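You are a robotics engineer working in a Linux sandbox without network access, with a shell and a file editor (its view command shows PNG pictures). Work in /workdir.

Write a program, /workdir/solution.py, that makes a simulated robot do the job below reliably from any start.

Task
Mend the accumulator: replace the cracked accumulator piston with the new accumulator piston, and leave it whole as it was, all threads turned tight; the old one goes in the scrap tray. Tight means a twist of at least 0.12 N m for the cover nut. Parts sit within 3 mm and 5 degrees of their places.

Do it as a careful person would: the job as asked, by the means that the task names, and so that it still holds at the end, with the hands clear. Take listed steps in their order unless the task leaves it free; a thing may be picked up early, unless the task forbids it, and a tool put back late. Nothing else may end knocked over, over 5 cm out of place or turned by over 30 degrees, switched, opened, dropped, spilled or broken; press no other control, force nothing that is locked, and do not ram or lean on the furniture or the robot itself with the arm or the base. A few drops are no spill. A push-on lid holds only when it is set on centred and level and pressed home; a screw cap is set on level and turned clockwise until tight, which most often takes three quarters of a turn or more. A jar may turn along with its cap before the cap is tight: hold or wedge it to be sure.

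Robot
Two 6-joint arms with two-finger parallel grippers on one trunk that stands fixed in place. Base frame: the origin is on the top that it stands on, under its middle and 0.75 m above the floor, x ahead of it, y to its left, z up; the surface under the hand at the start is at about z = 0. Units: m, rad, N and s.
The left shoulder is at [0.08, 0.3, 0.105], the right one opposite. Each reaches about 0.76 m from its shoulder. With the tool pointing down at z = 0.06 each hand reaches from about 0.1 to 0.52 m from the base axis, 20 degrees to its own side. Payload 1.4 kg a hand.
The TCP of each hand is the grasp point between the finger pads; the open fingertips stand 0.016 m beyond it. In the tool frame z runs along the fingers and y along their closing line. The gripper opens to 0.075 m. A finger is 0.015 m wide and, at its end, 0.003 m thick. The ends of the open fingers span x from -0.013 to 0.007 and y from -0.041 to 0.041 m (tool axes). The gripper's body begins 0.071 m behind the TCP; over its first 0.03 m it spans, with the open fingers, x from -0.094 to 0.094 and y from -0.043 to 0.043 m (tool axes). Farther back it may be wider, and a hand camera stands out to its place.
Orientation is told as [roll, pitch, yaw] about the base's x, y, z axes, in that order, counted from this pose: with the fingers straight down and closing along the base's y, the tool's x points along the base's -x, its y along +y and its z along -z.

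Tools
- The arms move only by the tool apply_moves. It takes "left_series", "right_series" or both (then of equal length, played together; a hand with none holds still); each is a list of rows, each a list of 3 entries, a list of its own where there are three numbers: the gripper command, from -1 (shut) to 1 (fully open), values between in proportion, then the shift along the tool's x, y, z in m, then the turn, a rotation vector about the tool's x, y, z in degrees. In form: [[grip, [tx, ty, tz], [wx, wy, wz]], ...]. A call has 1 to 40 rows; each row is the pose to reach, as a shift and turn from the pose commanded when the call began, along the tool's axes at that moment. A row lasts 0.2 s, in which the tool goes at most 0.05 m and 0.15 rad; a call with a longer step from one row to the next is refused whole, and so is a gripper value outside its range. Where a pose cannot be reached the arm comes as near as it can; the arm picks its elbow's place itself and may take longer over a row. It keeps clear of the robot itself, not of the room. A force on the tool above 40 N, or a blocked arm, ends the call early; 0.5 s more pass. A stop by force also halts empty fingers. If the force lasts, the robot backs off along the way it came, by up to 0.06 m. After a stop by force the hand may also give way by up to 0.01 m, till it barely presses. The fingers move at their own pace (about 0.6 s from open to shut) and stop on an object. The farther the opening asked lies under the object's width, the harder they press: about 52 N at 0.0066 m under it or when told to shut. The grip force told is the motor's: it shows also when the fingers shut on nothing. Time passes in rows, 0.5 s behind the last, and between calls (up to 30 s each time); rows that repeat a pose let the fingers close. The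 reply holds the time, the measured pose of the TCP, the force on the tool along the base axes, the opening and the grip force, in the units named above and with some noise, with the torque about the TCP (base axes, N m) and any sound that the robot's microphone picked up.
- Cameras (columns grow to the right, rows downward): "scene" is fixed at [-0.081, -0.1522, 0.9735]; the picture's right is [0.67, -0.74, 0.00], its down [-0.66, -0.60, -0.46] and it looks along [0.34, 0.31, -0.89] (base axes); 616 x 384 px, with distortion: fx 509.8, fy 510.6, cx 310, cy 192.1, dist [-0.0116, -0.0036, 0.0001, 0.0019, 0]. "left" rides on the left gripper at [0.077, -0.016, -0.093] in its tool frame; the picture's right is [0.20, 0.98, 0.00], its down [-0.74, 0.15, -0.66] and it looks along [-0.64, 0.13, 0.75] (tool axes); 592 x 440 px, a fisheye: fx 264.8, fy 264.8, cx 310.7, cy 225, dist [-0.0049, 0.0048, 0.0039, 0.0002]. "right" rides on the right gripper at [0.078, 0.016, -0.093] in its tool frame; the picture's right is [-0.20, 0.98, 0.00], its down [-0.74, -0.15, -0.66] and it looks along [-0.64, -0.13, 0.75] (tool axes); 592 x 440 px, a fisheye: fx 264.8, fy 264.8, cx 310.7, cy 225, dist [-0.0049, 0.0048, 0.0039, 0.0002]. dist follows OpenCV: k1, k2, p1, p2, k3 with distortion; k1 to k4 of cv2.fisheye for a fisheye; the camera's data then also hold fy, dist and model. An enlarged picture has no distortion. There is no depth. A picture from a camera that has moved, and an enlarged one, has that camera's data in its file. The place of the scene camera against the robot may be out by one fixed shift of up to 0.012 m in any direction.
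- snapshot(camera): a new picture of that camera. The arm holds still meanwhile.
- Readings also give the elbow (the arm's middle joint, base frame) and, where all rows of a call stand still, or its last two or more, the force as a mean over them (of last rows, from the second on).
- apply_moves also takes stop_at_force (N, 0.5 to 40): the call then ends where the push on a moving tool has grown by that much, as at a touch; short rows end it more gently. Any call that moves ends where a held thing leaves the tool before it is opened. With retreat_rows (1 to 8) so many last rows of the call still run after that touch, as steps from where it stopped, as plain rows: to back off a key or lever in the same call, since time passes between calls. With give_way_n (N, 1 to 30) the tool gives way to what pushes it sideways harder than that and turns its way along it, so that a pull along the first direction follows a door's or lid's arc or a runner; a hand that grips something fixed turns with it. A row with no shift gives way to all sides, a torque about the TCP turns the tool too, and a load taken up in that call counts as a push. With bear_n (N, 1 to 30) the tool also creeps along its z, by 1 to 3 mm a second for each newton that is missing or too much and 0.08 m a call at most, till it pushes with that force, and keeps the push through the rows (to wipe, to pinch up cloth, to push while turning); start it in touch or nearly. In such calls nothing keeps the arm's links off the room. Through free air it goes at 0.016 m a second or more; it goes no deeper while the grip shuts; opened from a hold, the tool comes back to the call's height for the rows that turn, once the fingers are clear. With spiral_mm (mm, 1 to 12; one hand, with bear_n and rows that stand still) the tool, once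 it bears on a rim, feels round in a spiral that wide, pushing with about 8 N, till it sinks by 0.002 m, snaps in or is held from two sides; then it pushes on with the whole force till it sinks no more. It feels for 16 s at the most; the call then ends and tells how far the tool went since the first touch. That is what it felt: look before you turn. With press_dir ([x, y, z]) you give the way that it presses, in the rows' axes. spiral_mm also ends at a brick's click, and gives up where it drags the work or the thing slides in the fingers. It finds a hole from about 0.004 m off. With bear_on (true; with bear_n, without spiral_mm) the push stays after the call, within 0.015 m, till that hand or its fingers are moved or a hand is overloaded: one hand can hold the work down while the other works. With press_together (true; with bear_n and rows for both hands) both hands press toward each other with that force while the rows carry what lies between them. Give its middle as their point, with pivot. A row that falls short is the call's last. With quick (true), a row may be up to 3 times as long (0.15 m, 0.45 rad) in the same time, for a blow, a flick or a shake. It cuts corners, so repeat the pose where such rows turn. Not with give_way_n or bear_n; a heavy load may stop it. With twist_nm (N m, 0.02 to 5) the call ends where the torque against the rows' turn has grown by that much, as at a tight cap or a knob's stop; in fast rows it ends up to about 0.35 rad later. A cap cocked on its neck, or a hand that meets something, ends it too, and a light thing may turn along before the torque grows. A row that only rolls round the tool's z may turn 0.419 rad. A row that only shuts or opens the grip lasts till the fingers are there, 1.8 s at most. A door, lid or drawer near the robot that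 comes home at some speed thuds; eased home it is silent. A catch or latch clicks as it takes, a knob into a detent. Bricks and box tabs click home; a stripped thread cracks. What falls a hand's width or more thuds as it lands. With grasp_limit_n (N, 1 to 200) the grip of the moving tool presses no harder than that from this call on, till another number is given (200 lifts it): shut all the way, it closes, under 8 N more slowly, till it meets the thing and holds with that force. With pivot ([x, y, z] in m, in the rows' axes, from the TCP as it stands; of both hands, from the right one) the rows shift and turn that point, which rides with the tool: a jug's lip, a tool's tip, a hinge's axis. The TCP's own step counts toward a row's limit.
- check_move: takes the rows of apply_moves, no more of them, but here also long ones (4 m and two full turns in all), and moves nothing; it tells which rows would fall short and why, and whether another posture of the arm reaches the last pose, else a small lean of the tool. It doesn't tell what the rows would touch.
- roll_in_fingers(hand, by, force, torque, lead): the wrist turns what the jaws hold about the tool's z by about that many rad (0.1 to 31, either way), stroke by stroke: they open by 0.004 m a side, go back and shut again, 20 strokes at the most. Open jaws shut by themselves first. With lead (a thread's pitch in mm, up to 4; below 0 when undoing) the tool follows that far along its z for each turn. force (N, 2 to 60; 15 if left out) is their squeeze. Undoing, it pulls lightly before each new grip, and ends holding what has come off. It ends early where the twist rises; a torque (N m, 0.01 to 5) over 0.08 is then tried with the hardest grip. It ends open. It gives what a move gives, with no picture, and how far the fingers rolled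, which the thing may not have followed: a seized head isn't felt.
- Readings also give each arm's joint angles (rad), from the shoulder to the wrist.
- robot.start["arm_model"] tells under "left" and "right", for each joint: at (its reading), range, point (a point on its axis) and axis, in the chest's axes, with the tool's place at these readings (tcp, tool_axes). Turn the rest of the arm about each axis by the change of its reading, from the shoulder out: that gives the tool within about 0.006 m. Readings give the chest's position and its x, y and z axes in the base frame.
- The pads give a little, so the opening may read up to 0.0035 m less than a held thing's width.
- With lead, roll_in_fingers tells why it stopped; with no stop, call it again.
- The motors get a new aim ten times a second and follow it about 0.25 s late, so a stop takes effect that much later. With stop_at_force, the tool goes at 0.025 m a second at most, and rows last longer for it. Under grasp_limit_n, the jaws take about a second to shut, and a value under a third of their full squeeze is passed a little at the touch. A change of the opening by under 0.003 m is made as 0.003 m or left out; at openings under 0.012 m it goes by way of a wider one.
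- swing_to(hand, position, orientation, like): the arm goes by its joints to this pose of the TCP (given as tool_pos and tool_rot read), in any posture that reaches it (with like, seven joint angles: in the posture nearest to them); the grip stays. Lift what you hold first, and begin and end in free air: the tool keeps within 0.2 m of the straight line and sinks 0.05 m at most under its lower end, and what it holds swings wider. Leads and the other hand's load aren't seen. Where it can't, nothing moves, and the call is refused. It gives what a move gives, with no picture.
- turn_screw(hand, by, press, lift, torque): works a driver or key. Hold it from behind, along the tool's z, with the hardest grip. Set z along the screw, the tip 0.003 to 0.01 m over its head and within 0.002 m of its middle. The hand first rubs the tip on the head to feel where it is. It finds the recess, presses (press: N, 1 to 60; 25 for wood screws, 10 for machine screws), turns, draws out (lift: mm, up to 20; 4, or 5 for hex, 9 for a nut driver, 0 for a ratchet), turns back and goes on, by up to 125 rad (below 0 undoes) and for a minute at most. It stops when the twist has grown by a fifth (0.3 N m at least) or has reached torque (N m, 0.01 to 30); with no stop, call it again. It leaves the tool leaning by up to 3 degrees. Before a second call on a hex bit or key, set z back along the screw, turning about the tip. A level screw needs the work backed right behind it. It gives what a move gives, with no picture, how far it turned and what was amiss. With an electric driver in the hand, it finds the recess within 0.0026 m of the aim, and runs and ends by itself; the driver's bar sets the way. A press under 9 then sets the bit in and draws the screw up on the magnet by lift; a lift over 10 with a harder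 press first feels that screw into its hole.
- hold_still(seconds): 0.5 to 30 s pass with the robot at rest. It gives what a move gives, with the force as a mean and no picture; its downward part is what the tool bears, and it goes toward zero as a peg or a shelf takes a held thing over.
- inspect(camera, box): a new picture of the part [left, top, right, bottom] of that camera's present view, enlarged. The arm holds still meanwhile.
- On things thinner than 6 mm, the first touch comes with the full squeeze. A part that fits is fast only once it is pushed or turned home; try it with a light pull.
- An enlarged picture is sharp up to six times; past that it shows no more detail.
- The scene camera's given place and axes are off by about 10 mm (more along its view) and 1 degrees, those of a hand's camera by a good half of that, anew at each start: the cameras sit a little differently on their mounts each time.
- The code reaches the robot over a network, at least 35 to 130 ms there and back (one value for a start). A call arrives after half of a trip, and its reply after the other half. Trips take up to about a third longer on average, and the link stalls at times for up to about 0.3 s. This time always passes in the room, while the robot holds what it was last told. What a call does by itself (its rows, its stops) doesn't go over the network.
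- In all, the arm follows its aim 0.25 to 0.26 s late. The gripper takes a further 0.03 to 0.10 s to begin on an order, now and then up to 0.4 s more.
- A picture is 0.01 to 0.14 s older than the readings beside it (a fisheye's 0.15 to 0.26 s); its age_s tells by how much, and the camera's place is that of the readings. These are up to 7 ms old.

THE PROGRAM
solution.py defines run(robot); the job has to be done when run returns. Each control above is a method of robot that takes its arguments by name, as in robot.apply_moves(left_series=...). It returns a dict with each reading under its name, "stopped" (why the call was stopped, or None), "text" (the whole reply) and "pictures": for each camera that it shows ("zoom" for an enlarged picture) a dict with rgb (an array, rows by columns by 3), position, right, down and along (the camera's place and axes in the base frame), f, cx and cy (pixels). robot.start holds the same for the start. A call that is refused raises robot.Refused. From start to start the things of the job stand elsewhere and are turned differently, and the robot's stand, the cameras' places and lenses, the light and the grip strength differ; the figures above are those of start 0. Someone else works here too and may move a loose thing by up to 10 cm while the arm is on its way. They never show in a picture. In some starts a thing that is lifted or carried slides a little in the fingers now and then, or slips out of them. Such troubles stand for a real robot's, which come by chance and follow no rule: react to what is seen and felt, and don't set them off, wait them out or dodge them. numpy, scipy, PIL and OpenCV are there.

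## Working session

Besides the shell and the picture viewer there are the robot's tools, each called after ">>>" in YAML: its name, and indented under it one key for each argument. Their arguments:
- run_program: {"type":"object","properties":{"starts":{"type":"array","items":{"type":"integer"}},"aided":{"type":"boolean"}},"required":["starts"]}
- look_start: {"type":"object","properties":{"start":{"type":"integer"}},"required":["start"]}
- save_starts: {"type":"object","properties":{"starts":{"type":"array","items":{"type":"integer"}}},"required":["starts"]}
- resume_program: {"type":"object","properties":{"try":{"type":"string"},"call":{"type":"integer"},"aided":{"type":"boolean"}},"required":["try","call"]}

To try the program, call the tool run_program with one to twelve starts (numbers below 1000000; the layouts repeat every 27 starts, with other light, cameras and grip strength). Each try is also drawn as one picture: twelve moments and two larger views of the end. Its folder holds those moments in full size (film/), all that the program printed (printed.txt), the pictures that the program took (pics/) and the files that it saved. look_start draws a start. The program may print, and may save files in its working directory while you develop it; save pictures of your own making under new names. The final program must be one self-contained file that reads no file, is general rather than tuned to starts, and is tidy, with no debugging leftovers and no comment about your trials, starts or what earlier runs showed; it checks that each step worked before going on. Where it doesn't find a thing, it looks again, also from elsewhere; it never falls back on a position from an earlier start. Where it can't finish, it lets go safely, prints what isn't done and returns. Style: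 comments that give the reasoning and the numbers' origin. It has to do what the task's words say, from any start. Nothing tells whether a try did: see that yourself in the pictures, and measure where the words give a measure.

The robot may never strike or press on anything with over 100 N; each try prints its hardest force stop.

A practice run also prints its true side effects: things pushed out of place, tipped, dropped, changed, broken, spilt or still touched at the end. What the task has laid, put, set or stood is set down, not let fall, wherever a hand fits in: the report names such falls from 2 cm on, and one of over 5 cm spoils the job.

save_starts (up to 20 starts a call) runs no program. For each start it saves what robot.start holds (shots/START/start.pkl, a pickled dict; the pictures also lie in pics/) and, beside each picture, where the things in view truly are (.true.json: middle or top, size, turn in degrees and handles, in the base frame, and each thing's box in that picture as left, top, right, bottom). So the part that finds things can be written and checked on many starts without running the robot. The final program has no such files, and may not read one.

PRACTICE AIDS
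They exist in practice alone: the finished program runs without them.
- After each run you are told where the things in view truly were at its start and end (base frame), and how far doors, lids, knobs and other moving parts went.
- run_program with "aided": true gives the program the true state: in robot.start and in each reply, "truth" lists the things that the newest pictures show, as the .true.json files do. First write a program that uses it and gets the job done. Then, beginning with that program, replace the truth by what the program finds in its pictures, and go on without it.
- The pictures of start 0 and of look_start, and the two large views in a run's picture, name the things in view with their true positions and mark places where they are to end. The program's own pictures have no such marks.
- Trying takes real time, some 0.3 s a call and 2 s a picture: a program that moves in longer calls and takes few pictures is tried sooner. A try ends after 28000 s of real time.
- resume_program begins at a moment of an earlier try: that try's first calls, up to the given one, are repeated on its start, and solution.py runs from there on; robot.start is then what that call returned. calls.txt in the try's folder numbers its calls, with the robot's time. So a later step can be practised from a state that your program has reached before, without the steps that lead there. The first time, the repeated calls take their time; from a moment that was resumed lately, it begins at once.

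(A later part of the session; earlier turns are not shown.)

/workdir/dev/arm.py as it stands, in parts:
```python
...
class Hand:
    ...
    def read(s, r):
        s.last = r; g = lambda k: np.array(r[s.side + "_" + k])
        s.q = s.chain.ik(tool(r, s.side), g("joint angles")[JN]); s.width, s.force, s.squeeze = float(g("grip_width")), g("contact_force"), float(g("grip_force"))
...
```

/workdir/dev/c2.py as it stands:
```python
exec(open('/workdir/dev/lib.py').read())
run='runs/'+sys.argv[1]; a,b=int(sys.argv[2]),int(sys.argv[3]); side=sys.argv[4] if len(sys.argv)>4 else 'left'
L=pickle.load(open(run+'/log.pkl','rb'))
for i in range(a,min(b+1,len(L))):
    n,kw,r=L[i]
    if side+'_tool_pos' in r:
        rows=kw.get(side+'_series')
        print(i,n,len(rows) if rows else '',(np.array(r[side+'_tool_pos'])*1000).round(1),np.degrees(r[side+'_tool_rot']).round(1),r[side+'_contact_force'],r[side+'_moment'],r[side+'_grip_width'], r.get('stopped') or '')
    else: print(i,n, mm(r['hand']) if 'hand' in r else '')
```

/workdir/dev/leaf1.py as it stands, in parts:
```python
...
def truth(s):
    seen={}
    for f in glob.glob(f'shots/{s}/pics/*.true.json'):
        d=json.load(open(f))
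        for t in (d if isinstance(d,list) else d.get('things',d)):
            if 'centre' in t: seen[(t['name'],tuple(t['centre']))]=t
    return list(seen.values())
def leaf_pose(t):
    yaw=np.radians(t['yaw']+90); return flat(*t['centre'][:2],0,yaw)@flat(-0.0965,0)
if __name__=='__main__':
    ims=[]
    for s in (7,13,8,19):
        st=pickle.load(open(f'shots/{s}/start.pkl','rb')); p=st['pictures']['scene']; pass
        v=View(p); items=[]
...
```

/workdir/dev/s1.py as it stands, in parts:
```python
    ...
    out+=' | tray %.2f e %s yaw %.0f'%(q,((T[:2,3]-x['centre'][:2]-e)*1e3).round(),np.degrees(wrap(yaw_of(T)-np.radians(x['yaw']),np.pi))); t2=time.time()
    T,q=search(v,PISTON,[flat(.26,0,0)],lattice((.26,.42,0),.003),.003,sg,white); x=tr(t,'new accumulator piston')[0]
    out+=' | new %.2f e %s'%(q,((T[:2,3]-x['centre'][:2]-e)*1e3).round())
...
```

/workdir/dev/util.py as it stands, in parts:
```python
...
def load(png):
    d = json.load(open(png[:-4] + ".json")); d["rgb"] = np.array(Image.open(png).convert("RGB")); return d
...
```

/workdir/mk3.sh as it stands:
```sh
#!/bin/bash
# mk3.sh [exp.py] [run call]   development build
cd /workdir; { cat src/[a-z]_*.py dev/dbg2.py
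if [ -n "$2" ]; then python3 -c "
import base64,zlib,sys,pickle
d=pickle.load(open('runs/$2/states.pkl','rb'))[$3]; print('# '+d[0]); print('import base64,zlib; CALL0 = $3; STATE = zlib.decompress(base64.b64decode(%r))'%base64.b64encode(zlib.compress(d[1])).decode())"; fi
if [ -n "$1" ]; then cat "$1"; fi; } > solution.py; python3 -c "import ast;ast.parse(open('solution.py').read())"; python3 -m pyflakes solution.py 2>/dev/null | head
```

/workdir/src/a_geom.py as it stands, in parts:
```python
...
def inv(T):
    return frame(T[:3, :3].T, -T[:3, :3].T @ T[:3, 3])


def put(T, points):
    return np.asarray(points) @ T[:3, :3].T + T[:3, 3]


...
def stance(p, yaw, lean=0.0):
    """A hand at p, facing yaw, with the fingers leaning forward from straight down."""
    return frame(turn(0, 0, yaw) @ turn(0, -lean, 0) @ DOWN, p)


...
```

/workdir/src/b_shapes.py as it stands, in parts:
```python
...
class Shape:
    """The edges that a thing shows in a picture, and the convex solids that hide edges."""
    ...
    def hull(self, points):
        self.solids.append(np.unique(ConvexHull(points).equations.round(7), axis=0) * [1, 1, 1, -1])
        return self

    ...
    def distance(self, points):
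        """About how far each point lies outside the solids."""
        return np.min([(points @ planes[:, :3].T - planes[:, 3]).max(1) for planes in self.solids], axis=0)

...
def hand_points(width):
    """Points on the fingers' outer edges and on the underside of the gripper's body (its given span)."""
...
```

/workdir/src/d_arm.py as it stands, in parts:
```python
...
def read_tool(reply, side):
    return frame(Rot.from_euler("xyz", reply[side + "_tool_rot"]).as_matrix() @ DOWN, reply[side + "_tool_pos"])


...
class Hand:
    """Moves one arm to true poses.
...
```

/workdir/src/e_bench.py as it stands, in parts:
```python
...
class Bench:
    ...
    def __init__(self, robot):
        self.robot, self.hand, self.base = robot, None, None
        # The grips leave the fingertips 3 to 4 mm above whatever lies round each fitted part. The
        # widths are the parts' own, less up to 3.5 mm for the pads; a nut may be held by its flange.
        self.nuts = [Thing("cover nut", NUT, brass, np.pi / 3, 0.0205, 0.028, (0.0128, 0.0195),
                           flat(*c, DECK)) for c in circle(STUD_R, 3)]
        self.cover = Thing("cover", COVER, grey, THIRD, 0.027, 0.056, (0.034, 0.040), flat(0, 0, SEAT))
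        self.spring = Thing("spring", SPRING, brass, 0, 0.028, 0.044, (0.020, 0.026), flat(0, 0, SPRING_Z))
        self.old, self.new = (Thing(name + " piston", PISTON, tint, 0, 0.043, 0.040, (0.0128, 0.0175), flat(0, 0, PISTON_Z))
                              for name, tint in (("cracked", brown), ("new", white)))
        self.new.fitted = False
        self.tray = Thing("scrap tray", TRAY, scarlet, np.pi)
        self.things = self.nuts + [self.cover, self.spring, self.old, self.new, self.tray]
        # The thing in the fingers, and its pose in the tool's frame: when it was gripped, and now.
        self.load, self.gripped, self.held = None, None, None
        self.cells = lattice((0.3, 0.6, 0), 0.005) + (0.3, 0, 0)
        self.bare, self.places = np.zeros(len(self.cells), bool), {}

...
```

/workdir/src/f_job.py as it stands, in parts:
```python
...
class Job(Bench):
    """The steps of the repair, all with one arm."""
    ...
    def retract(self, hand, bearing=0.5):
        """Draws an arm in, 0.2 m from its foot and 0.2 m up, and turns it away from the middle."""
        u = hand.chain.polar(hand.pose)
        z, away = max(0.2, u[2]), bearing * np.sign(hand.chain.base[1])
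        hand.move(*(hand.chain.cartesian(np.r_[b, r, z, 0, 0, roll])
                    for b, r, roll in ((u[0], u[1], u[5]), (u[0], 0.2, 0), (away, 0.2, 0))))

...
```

View /workdir/v/a.png

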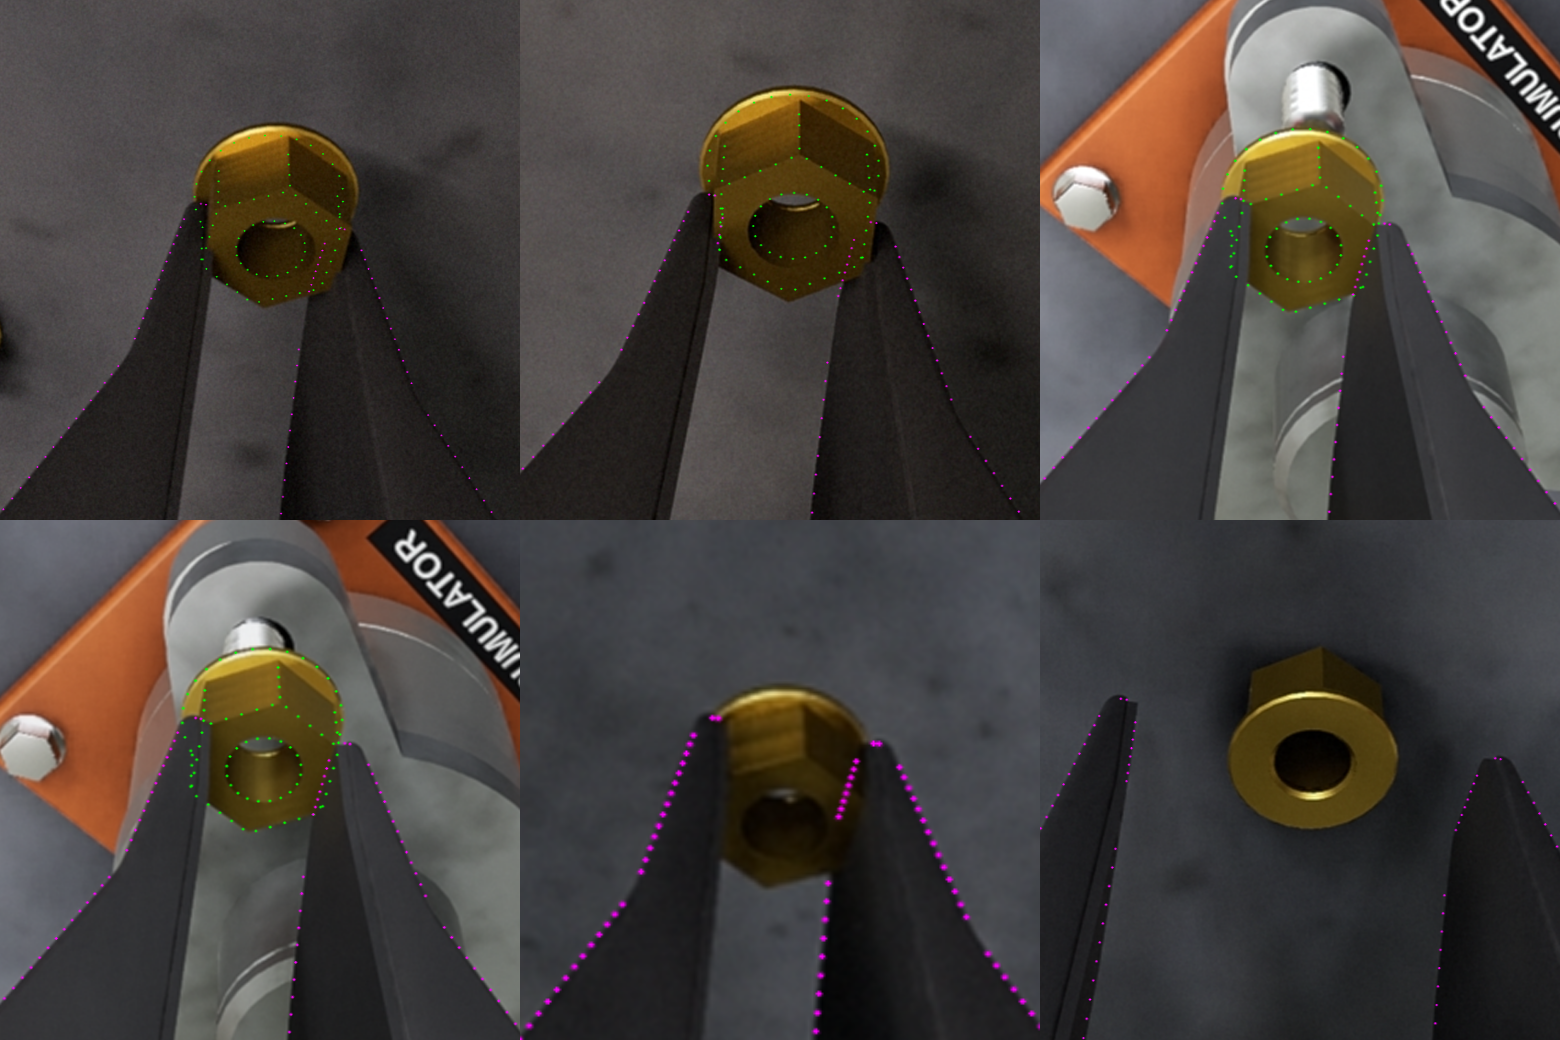

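```bash
cd /workdir; python3 dev/c2.py 025_start1 786 815; grep -n "entered" -B4 runs/025_start1/trace.txt | tail -18 | cut -c1-120;  python3 dev/c2.py 025_start12 250 272
```

```text
786 apply_moves 11 [378.8 120.9  50.4] [ -0.7   3.8 -30.8] [0.3, 1.0, 1.7] [-0.03, 0.08, -0.06] 0.0362 
787 inspect [388.9, 111.1, 54.4, 47.2, 173.5, -0.3]
788 apply_moves 7 [381.2 119.9  26.9] [ -0.4   4.2 -31.1] [0.4, 1.3, 2.6] [-0.03, 0.09, -0.07] 0.0362 
789 inspect [391.6, 109.8, 30.9, -47.7, -173.5, -0.3]
790 apply_moves 6 [378.5 119.2  19.3] [ -0.7   4.1 -31.1] [0.3, 1.1, 2.1] [-0.03, 0.07, -0.03] 0.0362 
791 apply_moves 6 [379.4 118.8  21.3] [ -0.6   3.7 -31.2] [0.4, 1.4, 2.5] [-0.04, 0.06, -0.05] 0.0362 
792 apply_moves 6 [379.8 119.   19.4] [ -0.2   4.4 -31.1] [0.4, 1.2, 1.3] [0.0, 0.1, -0.06] 0.0362 
793 apply_moves 1 [380.  118.9  19.2] [ -0.2   4.3 -31.1] [-1.4, 2.5, 3.6] [-0.11, -0.03, 0.01] 0.0175 
794 apply_moves 1 [380.  118.8  19.2] [ -0.2   4.3 -31.1] [-2.3, 0.8, 3.0] [-0.11, -0.03, -0.02] 0.0175 
795 apply_moves 6 [377.1 119.4  45.5] [ -0.2   5.1 -31.3] [-1.1, 1.0, -4.5] [-0.06, -0.01, -0.06] 0.0175 
796 check_move 
797 apply_moves 18 [215.   94.9 112.4] [ 4.   2.1 35.2] [0.3, 0.8, 2.2] [0.03, 0.04, -0.06] 0.014 
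798 inspect [223.2, 85.0, 115.8, 54.5, -170.7, 0.1]
799 apply_moves 6 [211.9  96.4 101.9] [ 3.9  2.5 35. ] [0.3, 1.0, 1.3] [0.0, 0.09, -0.09] 0.014 
800 apply_moves 6 [212.4  96.2 103.5] [ 3.2  2.2 34.6] [0.9, 0.5, 3.0] [0.02, 0.06, -0.06] 0.014 
801 apply_moves 6 [212.5  97.  102.4] [ 3.4  2.1 34.9] [1.2, 0.1, 2.3] [0.0, 0.07, -0.07] 0.014 
802 inspect [223.8, 86.1, 103.4, 54.6, -170.9, 0.9]
803 apply_moves 4 [212.7  96.4  93.8] [ 3.3  2.  34.9] [0.5, 1.3, 2.8] [0.03, 0.02, -0.05] 0.014 
804 apply_moves 2 [213.   96.3  93. ] [ 3.3  2.  34.9] [0.8, 1.8, 3.9] [0.1, -0.1, 0.06] 0.014 
805 inspect [224.2, 85.1, 94.2, 54.7, -171.0, 0.9]
806 apply_moves 12 [215.9  99.4  91.9] [  -3.9    0.3 -144.2] [2.4, -4.2, 1.3] [-0.05, -0.1, 0.05] 0.014 
807 apply_moves 1 [216.4  98.7  91.9] [  -3.9    0.1 -145.6] [3.3, -3.5, 1.1] [0.04, 0.04, 0.05] 0.028 
808 apply_moves 17 [211.4  96.1 104.4] [ 3.9  1.6 34.7] [0.1, 0.3, 1.7] [0.01, 0.09, -0.06] 0.028 
809 inspect [222.8, 85.3, 104.8, 54.7, -171.5, -0.0]
810 apply_moves 6 [211.5  95.8  99. ] [ 3.8  1.3 34.7] [1.2, 1.6, 2.0] [0.03, 0.04, -0.09] 0.028 
811 apply_moves 3 [211.9  96.4  84.1] [ 3.6  1.  34.9] [0.0, -0.7, 2.3] [0.01, 0.08, -0.04] 0.028 
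812 apply_moves 1 [212.6  96.   83.1] [ 3.7  1.1 35. ] [0.2, 0.5, 2.6] [-0.04, -0.08, -0.04] 0.0175 
813 apply_moves 1 [212.6  96.   83.1] [ 3.7  1.1 35. ] [1.4, 1.2, 2.8] [-0.04, -0.07, -0.07] 0.0175 
814 apply_moves 12 [216.4 100.4  82.2] [  -3.4    0.1 -143.7] [3.2, -2.1, -2.0] [-0.27, -0.25, 0.1] 0.0175 
815 apply_moves 1 [214.6  98.5  82.6] [  -3.3   -0.6 -145.2] [1.7, -1.9, -0.9] [0.02, -0.05, 0.07] 0.0285 
400:560    entered to 1.3 [2.6, 0.8, 6.4]
401-563          true cover nut [288, 130, 83] 82.0 1
402-563       sight 0.76/0.94 0.0 0.1 0.2 0.0 -0.2 0.1
403-563       held cover nut 0.44/0.58 -0.0 0.2 21.2 1.0 -0.8 -119.6
404-563    off [-0.1 -0.1  0.1]
405:564    entered to 5.2 [0.6, 1.3, 2.4]
--
495-685          true cover nut [207, 175, 82] 81.0 0
496-685       sight 0.70/0.92 -0.0 0.7 0.0 -0.0 0.1 0.1
497-685       held cover nut 0.57/0.80 -0.1 0.1 18.4 -0.0 -0.8 -120.7
498-685    off [-0.2 -1.   0.4]
499:686    entered to 4.9 [0.5, -2.1, 3.8]
--
580-802          true cover nut [208, 84, 82] 64.0 1
581-802       sight 0.60/0.65 0.1 0.2 -0.2 -0.0 0.0 -0.0
582-802       held cover nut 0.57/0.70 0.4 0.3 28.2 0.7 -0.7 -120.4
583-802    off [ 0.3  0.5 -0.6]
584:803    entered to 5.2 [0.5, 1.3, 2.8]
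250 apply_moves 2 [342.   38.8  84.2] [ 1.8 -1.6 60.5] [4.2, -3.8, 1.8] [0.0, 0.07, 0.05] 0.0142 
251 apply_moves 1 [342.3  39.2  84.1] [ 1.8 -1.8 60.4] [1.8, -1.2, 0.6] [-0.02, 0.04, 0.06] 0.0282 
252 apply_moves 17 [343.1  40.5  99.7] [  -2.     2.4 -118.2] [0.9, 0.1, 2.8] [0.04, 0.09, -0.07] 0.0282 
253 inspect [339.6, 25.8, 100.3, 155.0, 91.3, 0.2]
254 apply_moves 3 [343.2  39.6  85.4] [  -2.4    2.6 -118.2] [1.5, 0.7, 2.1] [0.0, 0.12, -0.1] 0.0282 
255 apply_moves 1 [343.   39.8  85. ] [  -2.4    2.8 -118.2] [-0.3, 0.6, 4.5] [-0.08, 0.06, -0.02] 0.0176 
256 apply_moves 1 [343.1  39.9  85.8] [  -2.3    2.9 -118.3] [-0.2, 1.4, 3.8] [-0.14, 0.03, -0.05] 0.0142 
257 apply_moves 12 [345.1  43.8  82.1] [ 2.6 -3.  61.1] [4.7, -1.6, 0.5] [0.04, -0.06, 0.0] 0.0139 
258 apply_moves 2 [345.1  44.8  85.4] [ 3. -3. 62.] [-0.4, 0.4, -3.6] [0.05, -0.1, 0.02] 0.0139 
259 apply_moves 6 [344.1  45.  112.9] [ 3.5 -2.8 62.2] [-3.9, 2.9, -2.9] [0.01, -0.1, -0.07] 0.0139 
260 apply_moves 23 [289.9 353.4 135.3] [ 1.6  3.2 11.2] [0.0, 2.3, 2.1] [-0.07, 0.07, -0.07] 0.0139 
261 inspect [299.5, 345.7, 133.7, 16.3, -179.0, -0.1]
262 check_move 
263 apply_moves 12 [290.4 351.8  51. ] [ 1.2  3.6 11.6] [-0.3, 0.4, 2.1] [-0.08, 0.03, -0.05] 0.0139 
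264 inspect [300.3, 344.1, 49.5, 16.8, -178.6, 0.6]
265 apply_moves 6 [290.4 352.6  46.6] [ 2.   3.3 11.3] [-0.8, 0.4, 2.5] [-0.09, 0.03, -0.06] 0.0139 
266 apply_moves 6 [290.1 350.4  45.1] [ 2.1  3.6 11.6] [0.2, 1.1, 2.1] [-0.09, 0.02, -0.04] 0.0139 
267 apply_moves 5 [289.1 351.6  32.2] [ 2.1  3.5 11. ] [0.2, -0.3, 1.7] [-0.02, 0.08, 0.02] 0.0139 
268 apply_moves 3 [289.4 350.7  27.2] [ 2.   3.3 11.5] [-0.4, -0.2, 2.0] [0.02, 0.09, -0.05] 0.0139 
269 apply_moves 3 [289.5 351.1  22.9] [ 1.9  3.5 11.4] [-0.1, -0.8, 2.2] [0.04, 0.07, 0.04] 0.0139 
270 apply_moves 3 [289.3 350.9  18.4] [ 2.2  3.6 11.3] [0.6, -0.2, 3.2] [-0.09, 0.03, -0.04] 0.0139 
271 apply_moves 3 [289.4 350.7  18.1] [ 2.   3.6 11.4] [0.8, 0.8, 8.1] [0.02, 0.0, -0.05] 0.0139 
272 apply_moves 2 [289.3 350.6  18.2] [ 2.   3.6 11.4] [1.6, -1.7, 6.4] [0.02, -0.13, -0.06] 0.0139 
```

```bash
cd /workdir; cat > dev/leaf2.py <<'E'
exec(open('/workdir/dev/leaf1.py').read().split("if __name__")[0])
LEAF=Shape().hull([(x,y,z) for y in (-.21,.21) for x,z in ((0,0),(0.153,0.265),(0.193,0))])
for s in range(27):
    tr=truth(s); g=lambda n:[t for t in tr if t['name']==n]
    leaves=[leaf_pose(t) for t in g('leaflet')]
    side='right' if s in (10,19) else 'left'; base=np.array([0.06,0.3 if side=='left' else -0.3])
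    st=pickle.load(open(f'shots/{s}/start.pkl','rb'))
    def cl(T,w): 
        P=put(T,hand_points(w)); return min(LEAF.distance(put(inv(L),P)).min() for L in leaves)
    def row(p,w):
        b=np.arctan2(*(p[:2]-base)[::-1]); return ' '.join('%3d'%min(99,1000*cl(stance(p,b+r),w)) for r in np.radians([-105,-70,-35,0,35,70,105]))
    nut=max(g('cover nut'),key=lambda t:t['centre'][0])['centre']
    print('%2d start %3d | stud'%(s,min(99,1000*cl(read_tool(st,'left'),0.075))),row(np.r_[nut[:2],0.08],0.028),'| tray',row(np.r_[g('scrap tray')[0]['centre'][:2],0.047],0.04),'| new',row(np.r_[g('new accumulator piston')[0]['centre'][:2],0.043],0.048))
E
python3 dev/leaf2.py
python3 - <<'E'
import glob,re,numpy as np
R=[]
for f in sorted(glob.glob('/workdir/runs/025_*/trace.txt')):
    for l in open(f):
        m=re.match(r'(\d+)\s+sight ([\d.]+)/([\d.]+) (\S+) (\S+) (\S+)',l)
        if m: R.append((float(m[2]),float(m[3]),np.linalg.norm([float(m[k]) for k in (4,5,6)])))
R=np.array(R); q=0.25+(R[:,0]-0.25)/R[:,1]
for a,b in ((0,0.4),(0.4,0.5),(0.5,0.6),(0.6,0.8),(0.8,1.01)):
    k=(R[:,1]>=a)&(R[:,1]<b); print(a,b,k.sum(),np.percentile(q[k],[0,1,10,50,100]).round(2),np.percentile(R[k,2],[50,90,100]).round(1))
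E
```

```text
 0 start  40 | stud  99  99  99  99  99  99  99 | tray  99  99  99  99  99  99  99 | new  99  99  99  99  99  99  99
 1 start  72 | stud  99  99  99  99  99  99  99 | tray  99  99  99  99  99  99  99 | new  99  99  99  99  99  99  99
 2 start  99 | stud  99  99  99  99  99  99  99 | tray  56  79  75  53  61  54  79 | new  99  99  99  99  99  99  99
 3 start  83 | stud  99  99  99  99  99  99  99 | tray  99  99  99  99  99  99  99 | new  46  57  43  35  35  43  57
 4 start  99 | stud  99  99  99  99  99  99  99 | tray  58  79  72  53  59  55  78 | new  99  99  99  99  99  99  99
 5 start  63 | stud  93  99  99  91  99  91  99 | tray  47  57  73  57  47  48  53 | new  99  99  93  99  96  99  99
 6 start  63 | stud  99  99  99  99  99  99  99 | tray  99  99  99  99  99  99  99 | new  40  61  62  44  44  40  56
 7 start  27 | stud  33  59  47  28  34  31  59 | tray  30  31  27  52  70  35  29 | new  99  99  99  99  99  99  99
 8 start  55 | stud  50  67  81  55  52  50  62 | tray  99  99  99  99  99  99  99 | new  99  99  99  99  99  99  99
 9 start  99 | stud  99  99  99  99  99  99  99 | tray  78  83  62  62  58  73  84 | new  99  99  99  99  99  99  99
10 start  99 | stud  99  99  99  99  99  99  99 | tray  78  60  66  64  86  83  61 | new  99  99  99  99  99  99  99
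11 start  49 | stud  77  88  99  87  77  78  85 | tray  99  99  99  99  99  99  99 | new  99  99  99  99  99  99  99
12 start  99 | stud  99  99  99  99  99  99  99 | tray  58  80  75  55  61  56  80 | new  99  99  99  99  99  99  99
13 start  69 | stud  99  99  99  99  99  99  99 | tray  71  88  97  84  74  72  84 | new  99  99  99  99  99  99  99
14 start  92 | stud  99  99  99  99  99  98  99 | tray  71  87  97  78  73  72  83 | new  99  99  99  99  99  99  99
15 start  54 | stud  99  99  99  99  99  99  99 | tray  73  87  99  81  74  74  83 | new  98  99  99  91  95  95  99
16 start  69 | stud  99  99  99  99  99  99  99 | tray  71  80  61  57  55  67  81 | new  99  99  99  99  99  99  99
17 start  96 | stud  99  99  99  99  99  99  99 | tray  88  99  99  93  92  88  99 | new  99  99  99  99  99  99  99
18 start  37 | stud  99  99  99  99  99  99  99 | tray  74  99  99  75  80  73  94 | new  99  99  99  99  99  99  99
19 start  22 | stud  99  99  99  99  99  99  99 | tray  99  89  79  80  87  99  93 | new  99  99  99  99  99  99  99
20 start  99 | stud  99  99  99  99  99  99  99 | tray  65  81  66  55  57  61  81 | new  99  99  99  99  99  99  99
21 start  99 | stud  99  99  99  99  99  99  99 | tray  60  84  85  62  66  60  79 | new  99  99  99  99  99  99  99
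22 start  97 | stud  99  99  99  99  99  99  99 | tray  46  70  70  46  52  45  66 | new  99  99  99  99  99  99  99
23 start  20 | stud  64  83  95  70  67  64  78 | tray  99  99  99  99  99  99  99 | new  99  99  99  99  99  99  99
24 start  99 | stud  99  99  99  99  99  99  99 | tray  55  77  75  52  60  53  77 | new  99  99  99  99  99  99  99
25 start  25 | stud  99  99  99  99  99  99  99 | tray  99  99  99  99  99  99  99 | new  99  99  99  99  99  99  99
26 start  67 | stud  99  99  99  99  99  99  99 | tray  82  92  99  92  82  83  89 | new  54  69  60  46  49  51  69
0 0.4 4 [0.57 0.57 0.57 0.59 0.61] [1.1 1.4 1.4]
0.4 0.5 33 [0.61 0.61 0.74 0.85 0.91] [0.7 1.6 2.9]
0.5 0.6 25 [0.67 0.67 0.69 0.78 0.89] [0.8 2.6 3.3]
0.6 0.8 424 [0.56 0.58 0.63 0.72 0.95] [0.6 1.5 5.4]
0.8 1.01 770 [0.44 0.45 0.68 0.76 0.94] [0.6 1.6 4.7]
```

```bash
cd /workdir; grep -h "sight 0\.\(3\|4\)[0-9]/0\.[89]" -A1 runs/025_*/trace.txt | cut -c1-100 | head -20; cat > dev/x_scene.py <<'E'
def main(robot):
    job = Job(robot)
    for side in ("left", "right"):
        job.retract(Hand(robot, side))
    robot.snapshot(camera="scene")
E
./mk3.sh dev/x_scene.py
```

```text
143       sight 0.46/0.83 2.6 2.0 0.4 -0.1 -0.7 0.2
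143       seat cover nut 0.74/0.76 -0.1 -0.1 0.7 0.0 -0.0 -0.3
--
151       sight 0.45/0.86 1.0 -0.5 -1.7 -0.2 0.1 -0.2
151       seat cover nut 0.63/0.76 0.1 0.0 0.8 -0.0 -0.0 -2.3
--
159       sight 0.48/0.85 -0.5 0.1 1.1 0.2 0.0 -0.1
159       seat cover nut 0.70/0.76 -0.1 -0.0 1.6 0.0 -0.0 -2.4
--
166       sight 0.44/0.84 0.1 -0.1 -0.5 -0.2 -0.1 -0.0
166       sight 0.44/0.84 0.1 -0.1 -0.5 -0.2 -0.1 -0.0
166       seat cover nut 0.65/1.00 0.1 0.0 2.0 0.0 0.0 -0.3
--
173       sight 0.48/0.82 -0.3 -0.3 0.2 0.0 0.1 -0.1
173       seat cover nut 0.66/1.00 0.1 -0.0 2.6 0.0 -0.0 0.0
--
180       sight 0.41/0.84 0.1 0.4 0.1 0.1 -0.0 0.2
180       sight 0.41/0.84 0.1 0.4 0.1 0.1 -0.0 0.2
180       seat cover nut 0.80/1.00 0.1 0.0 3.2 0.0 -0.0 -0.2
--
```

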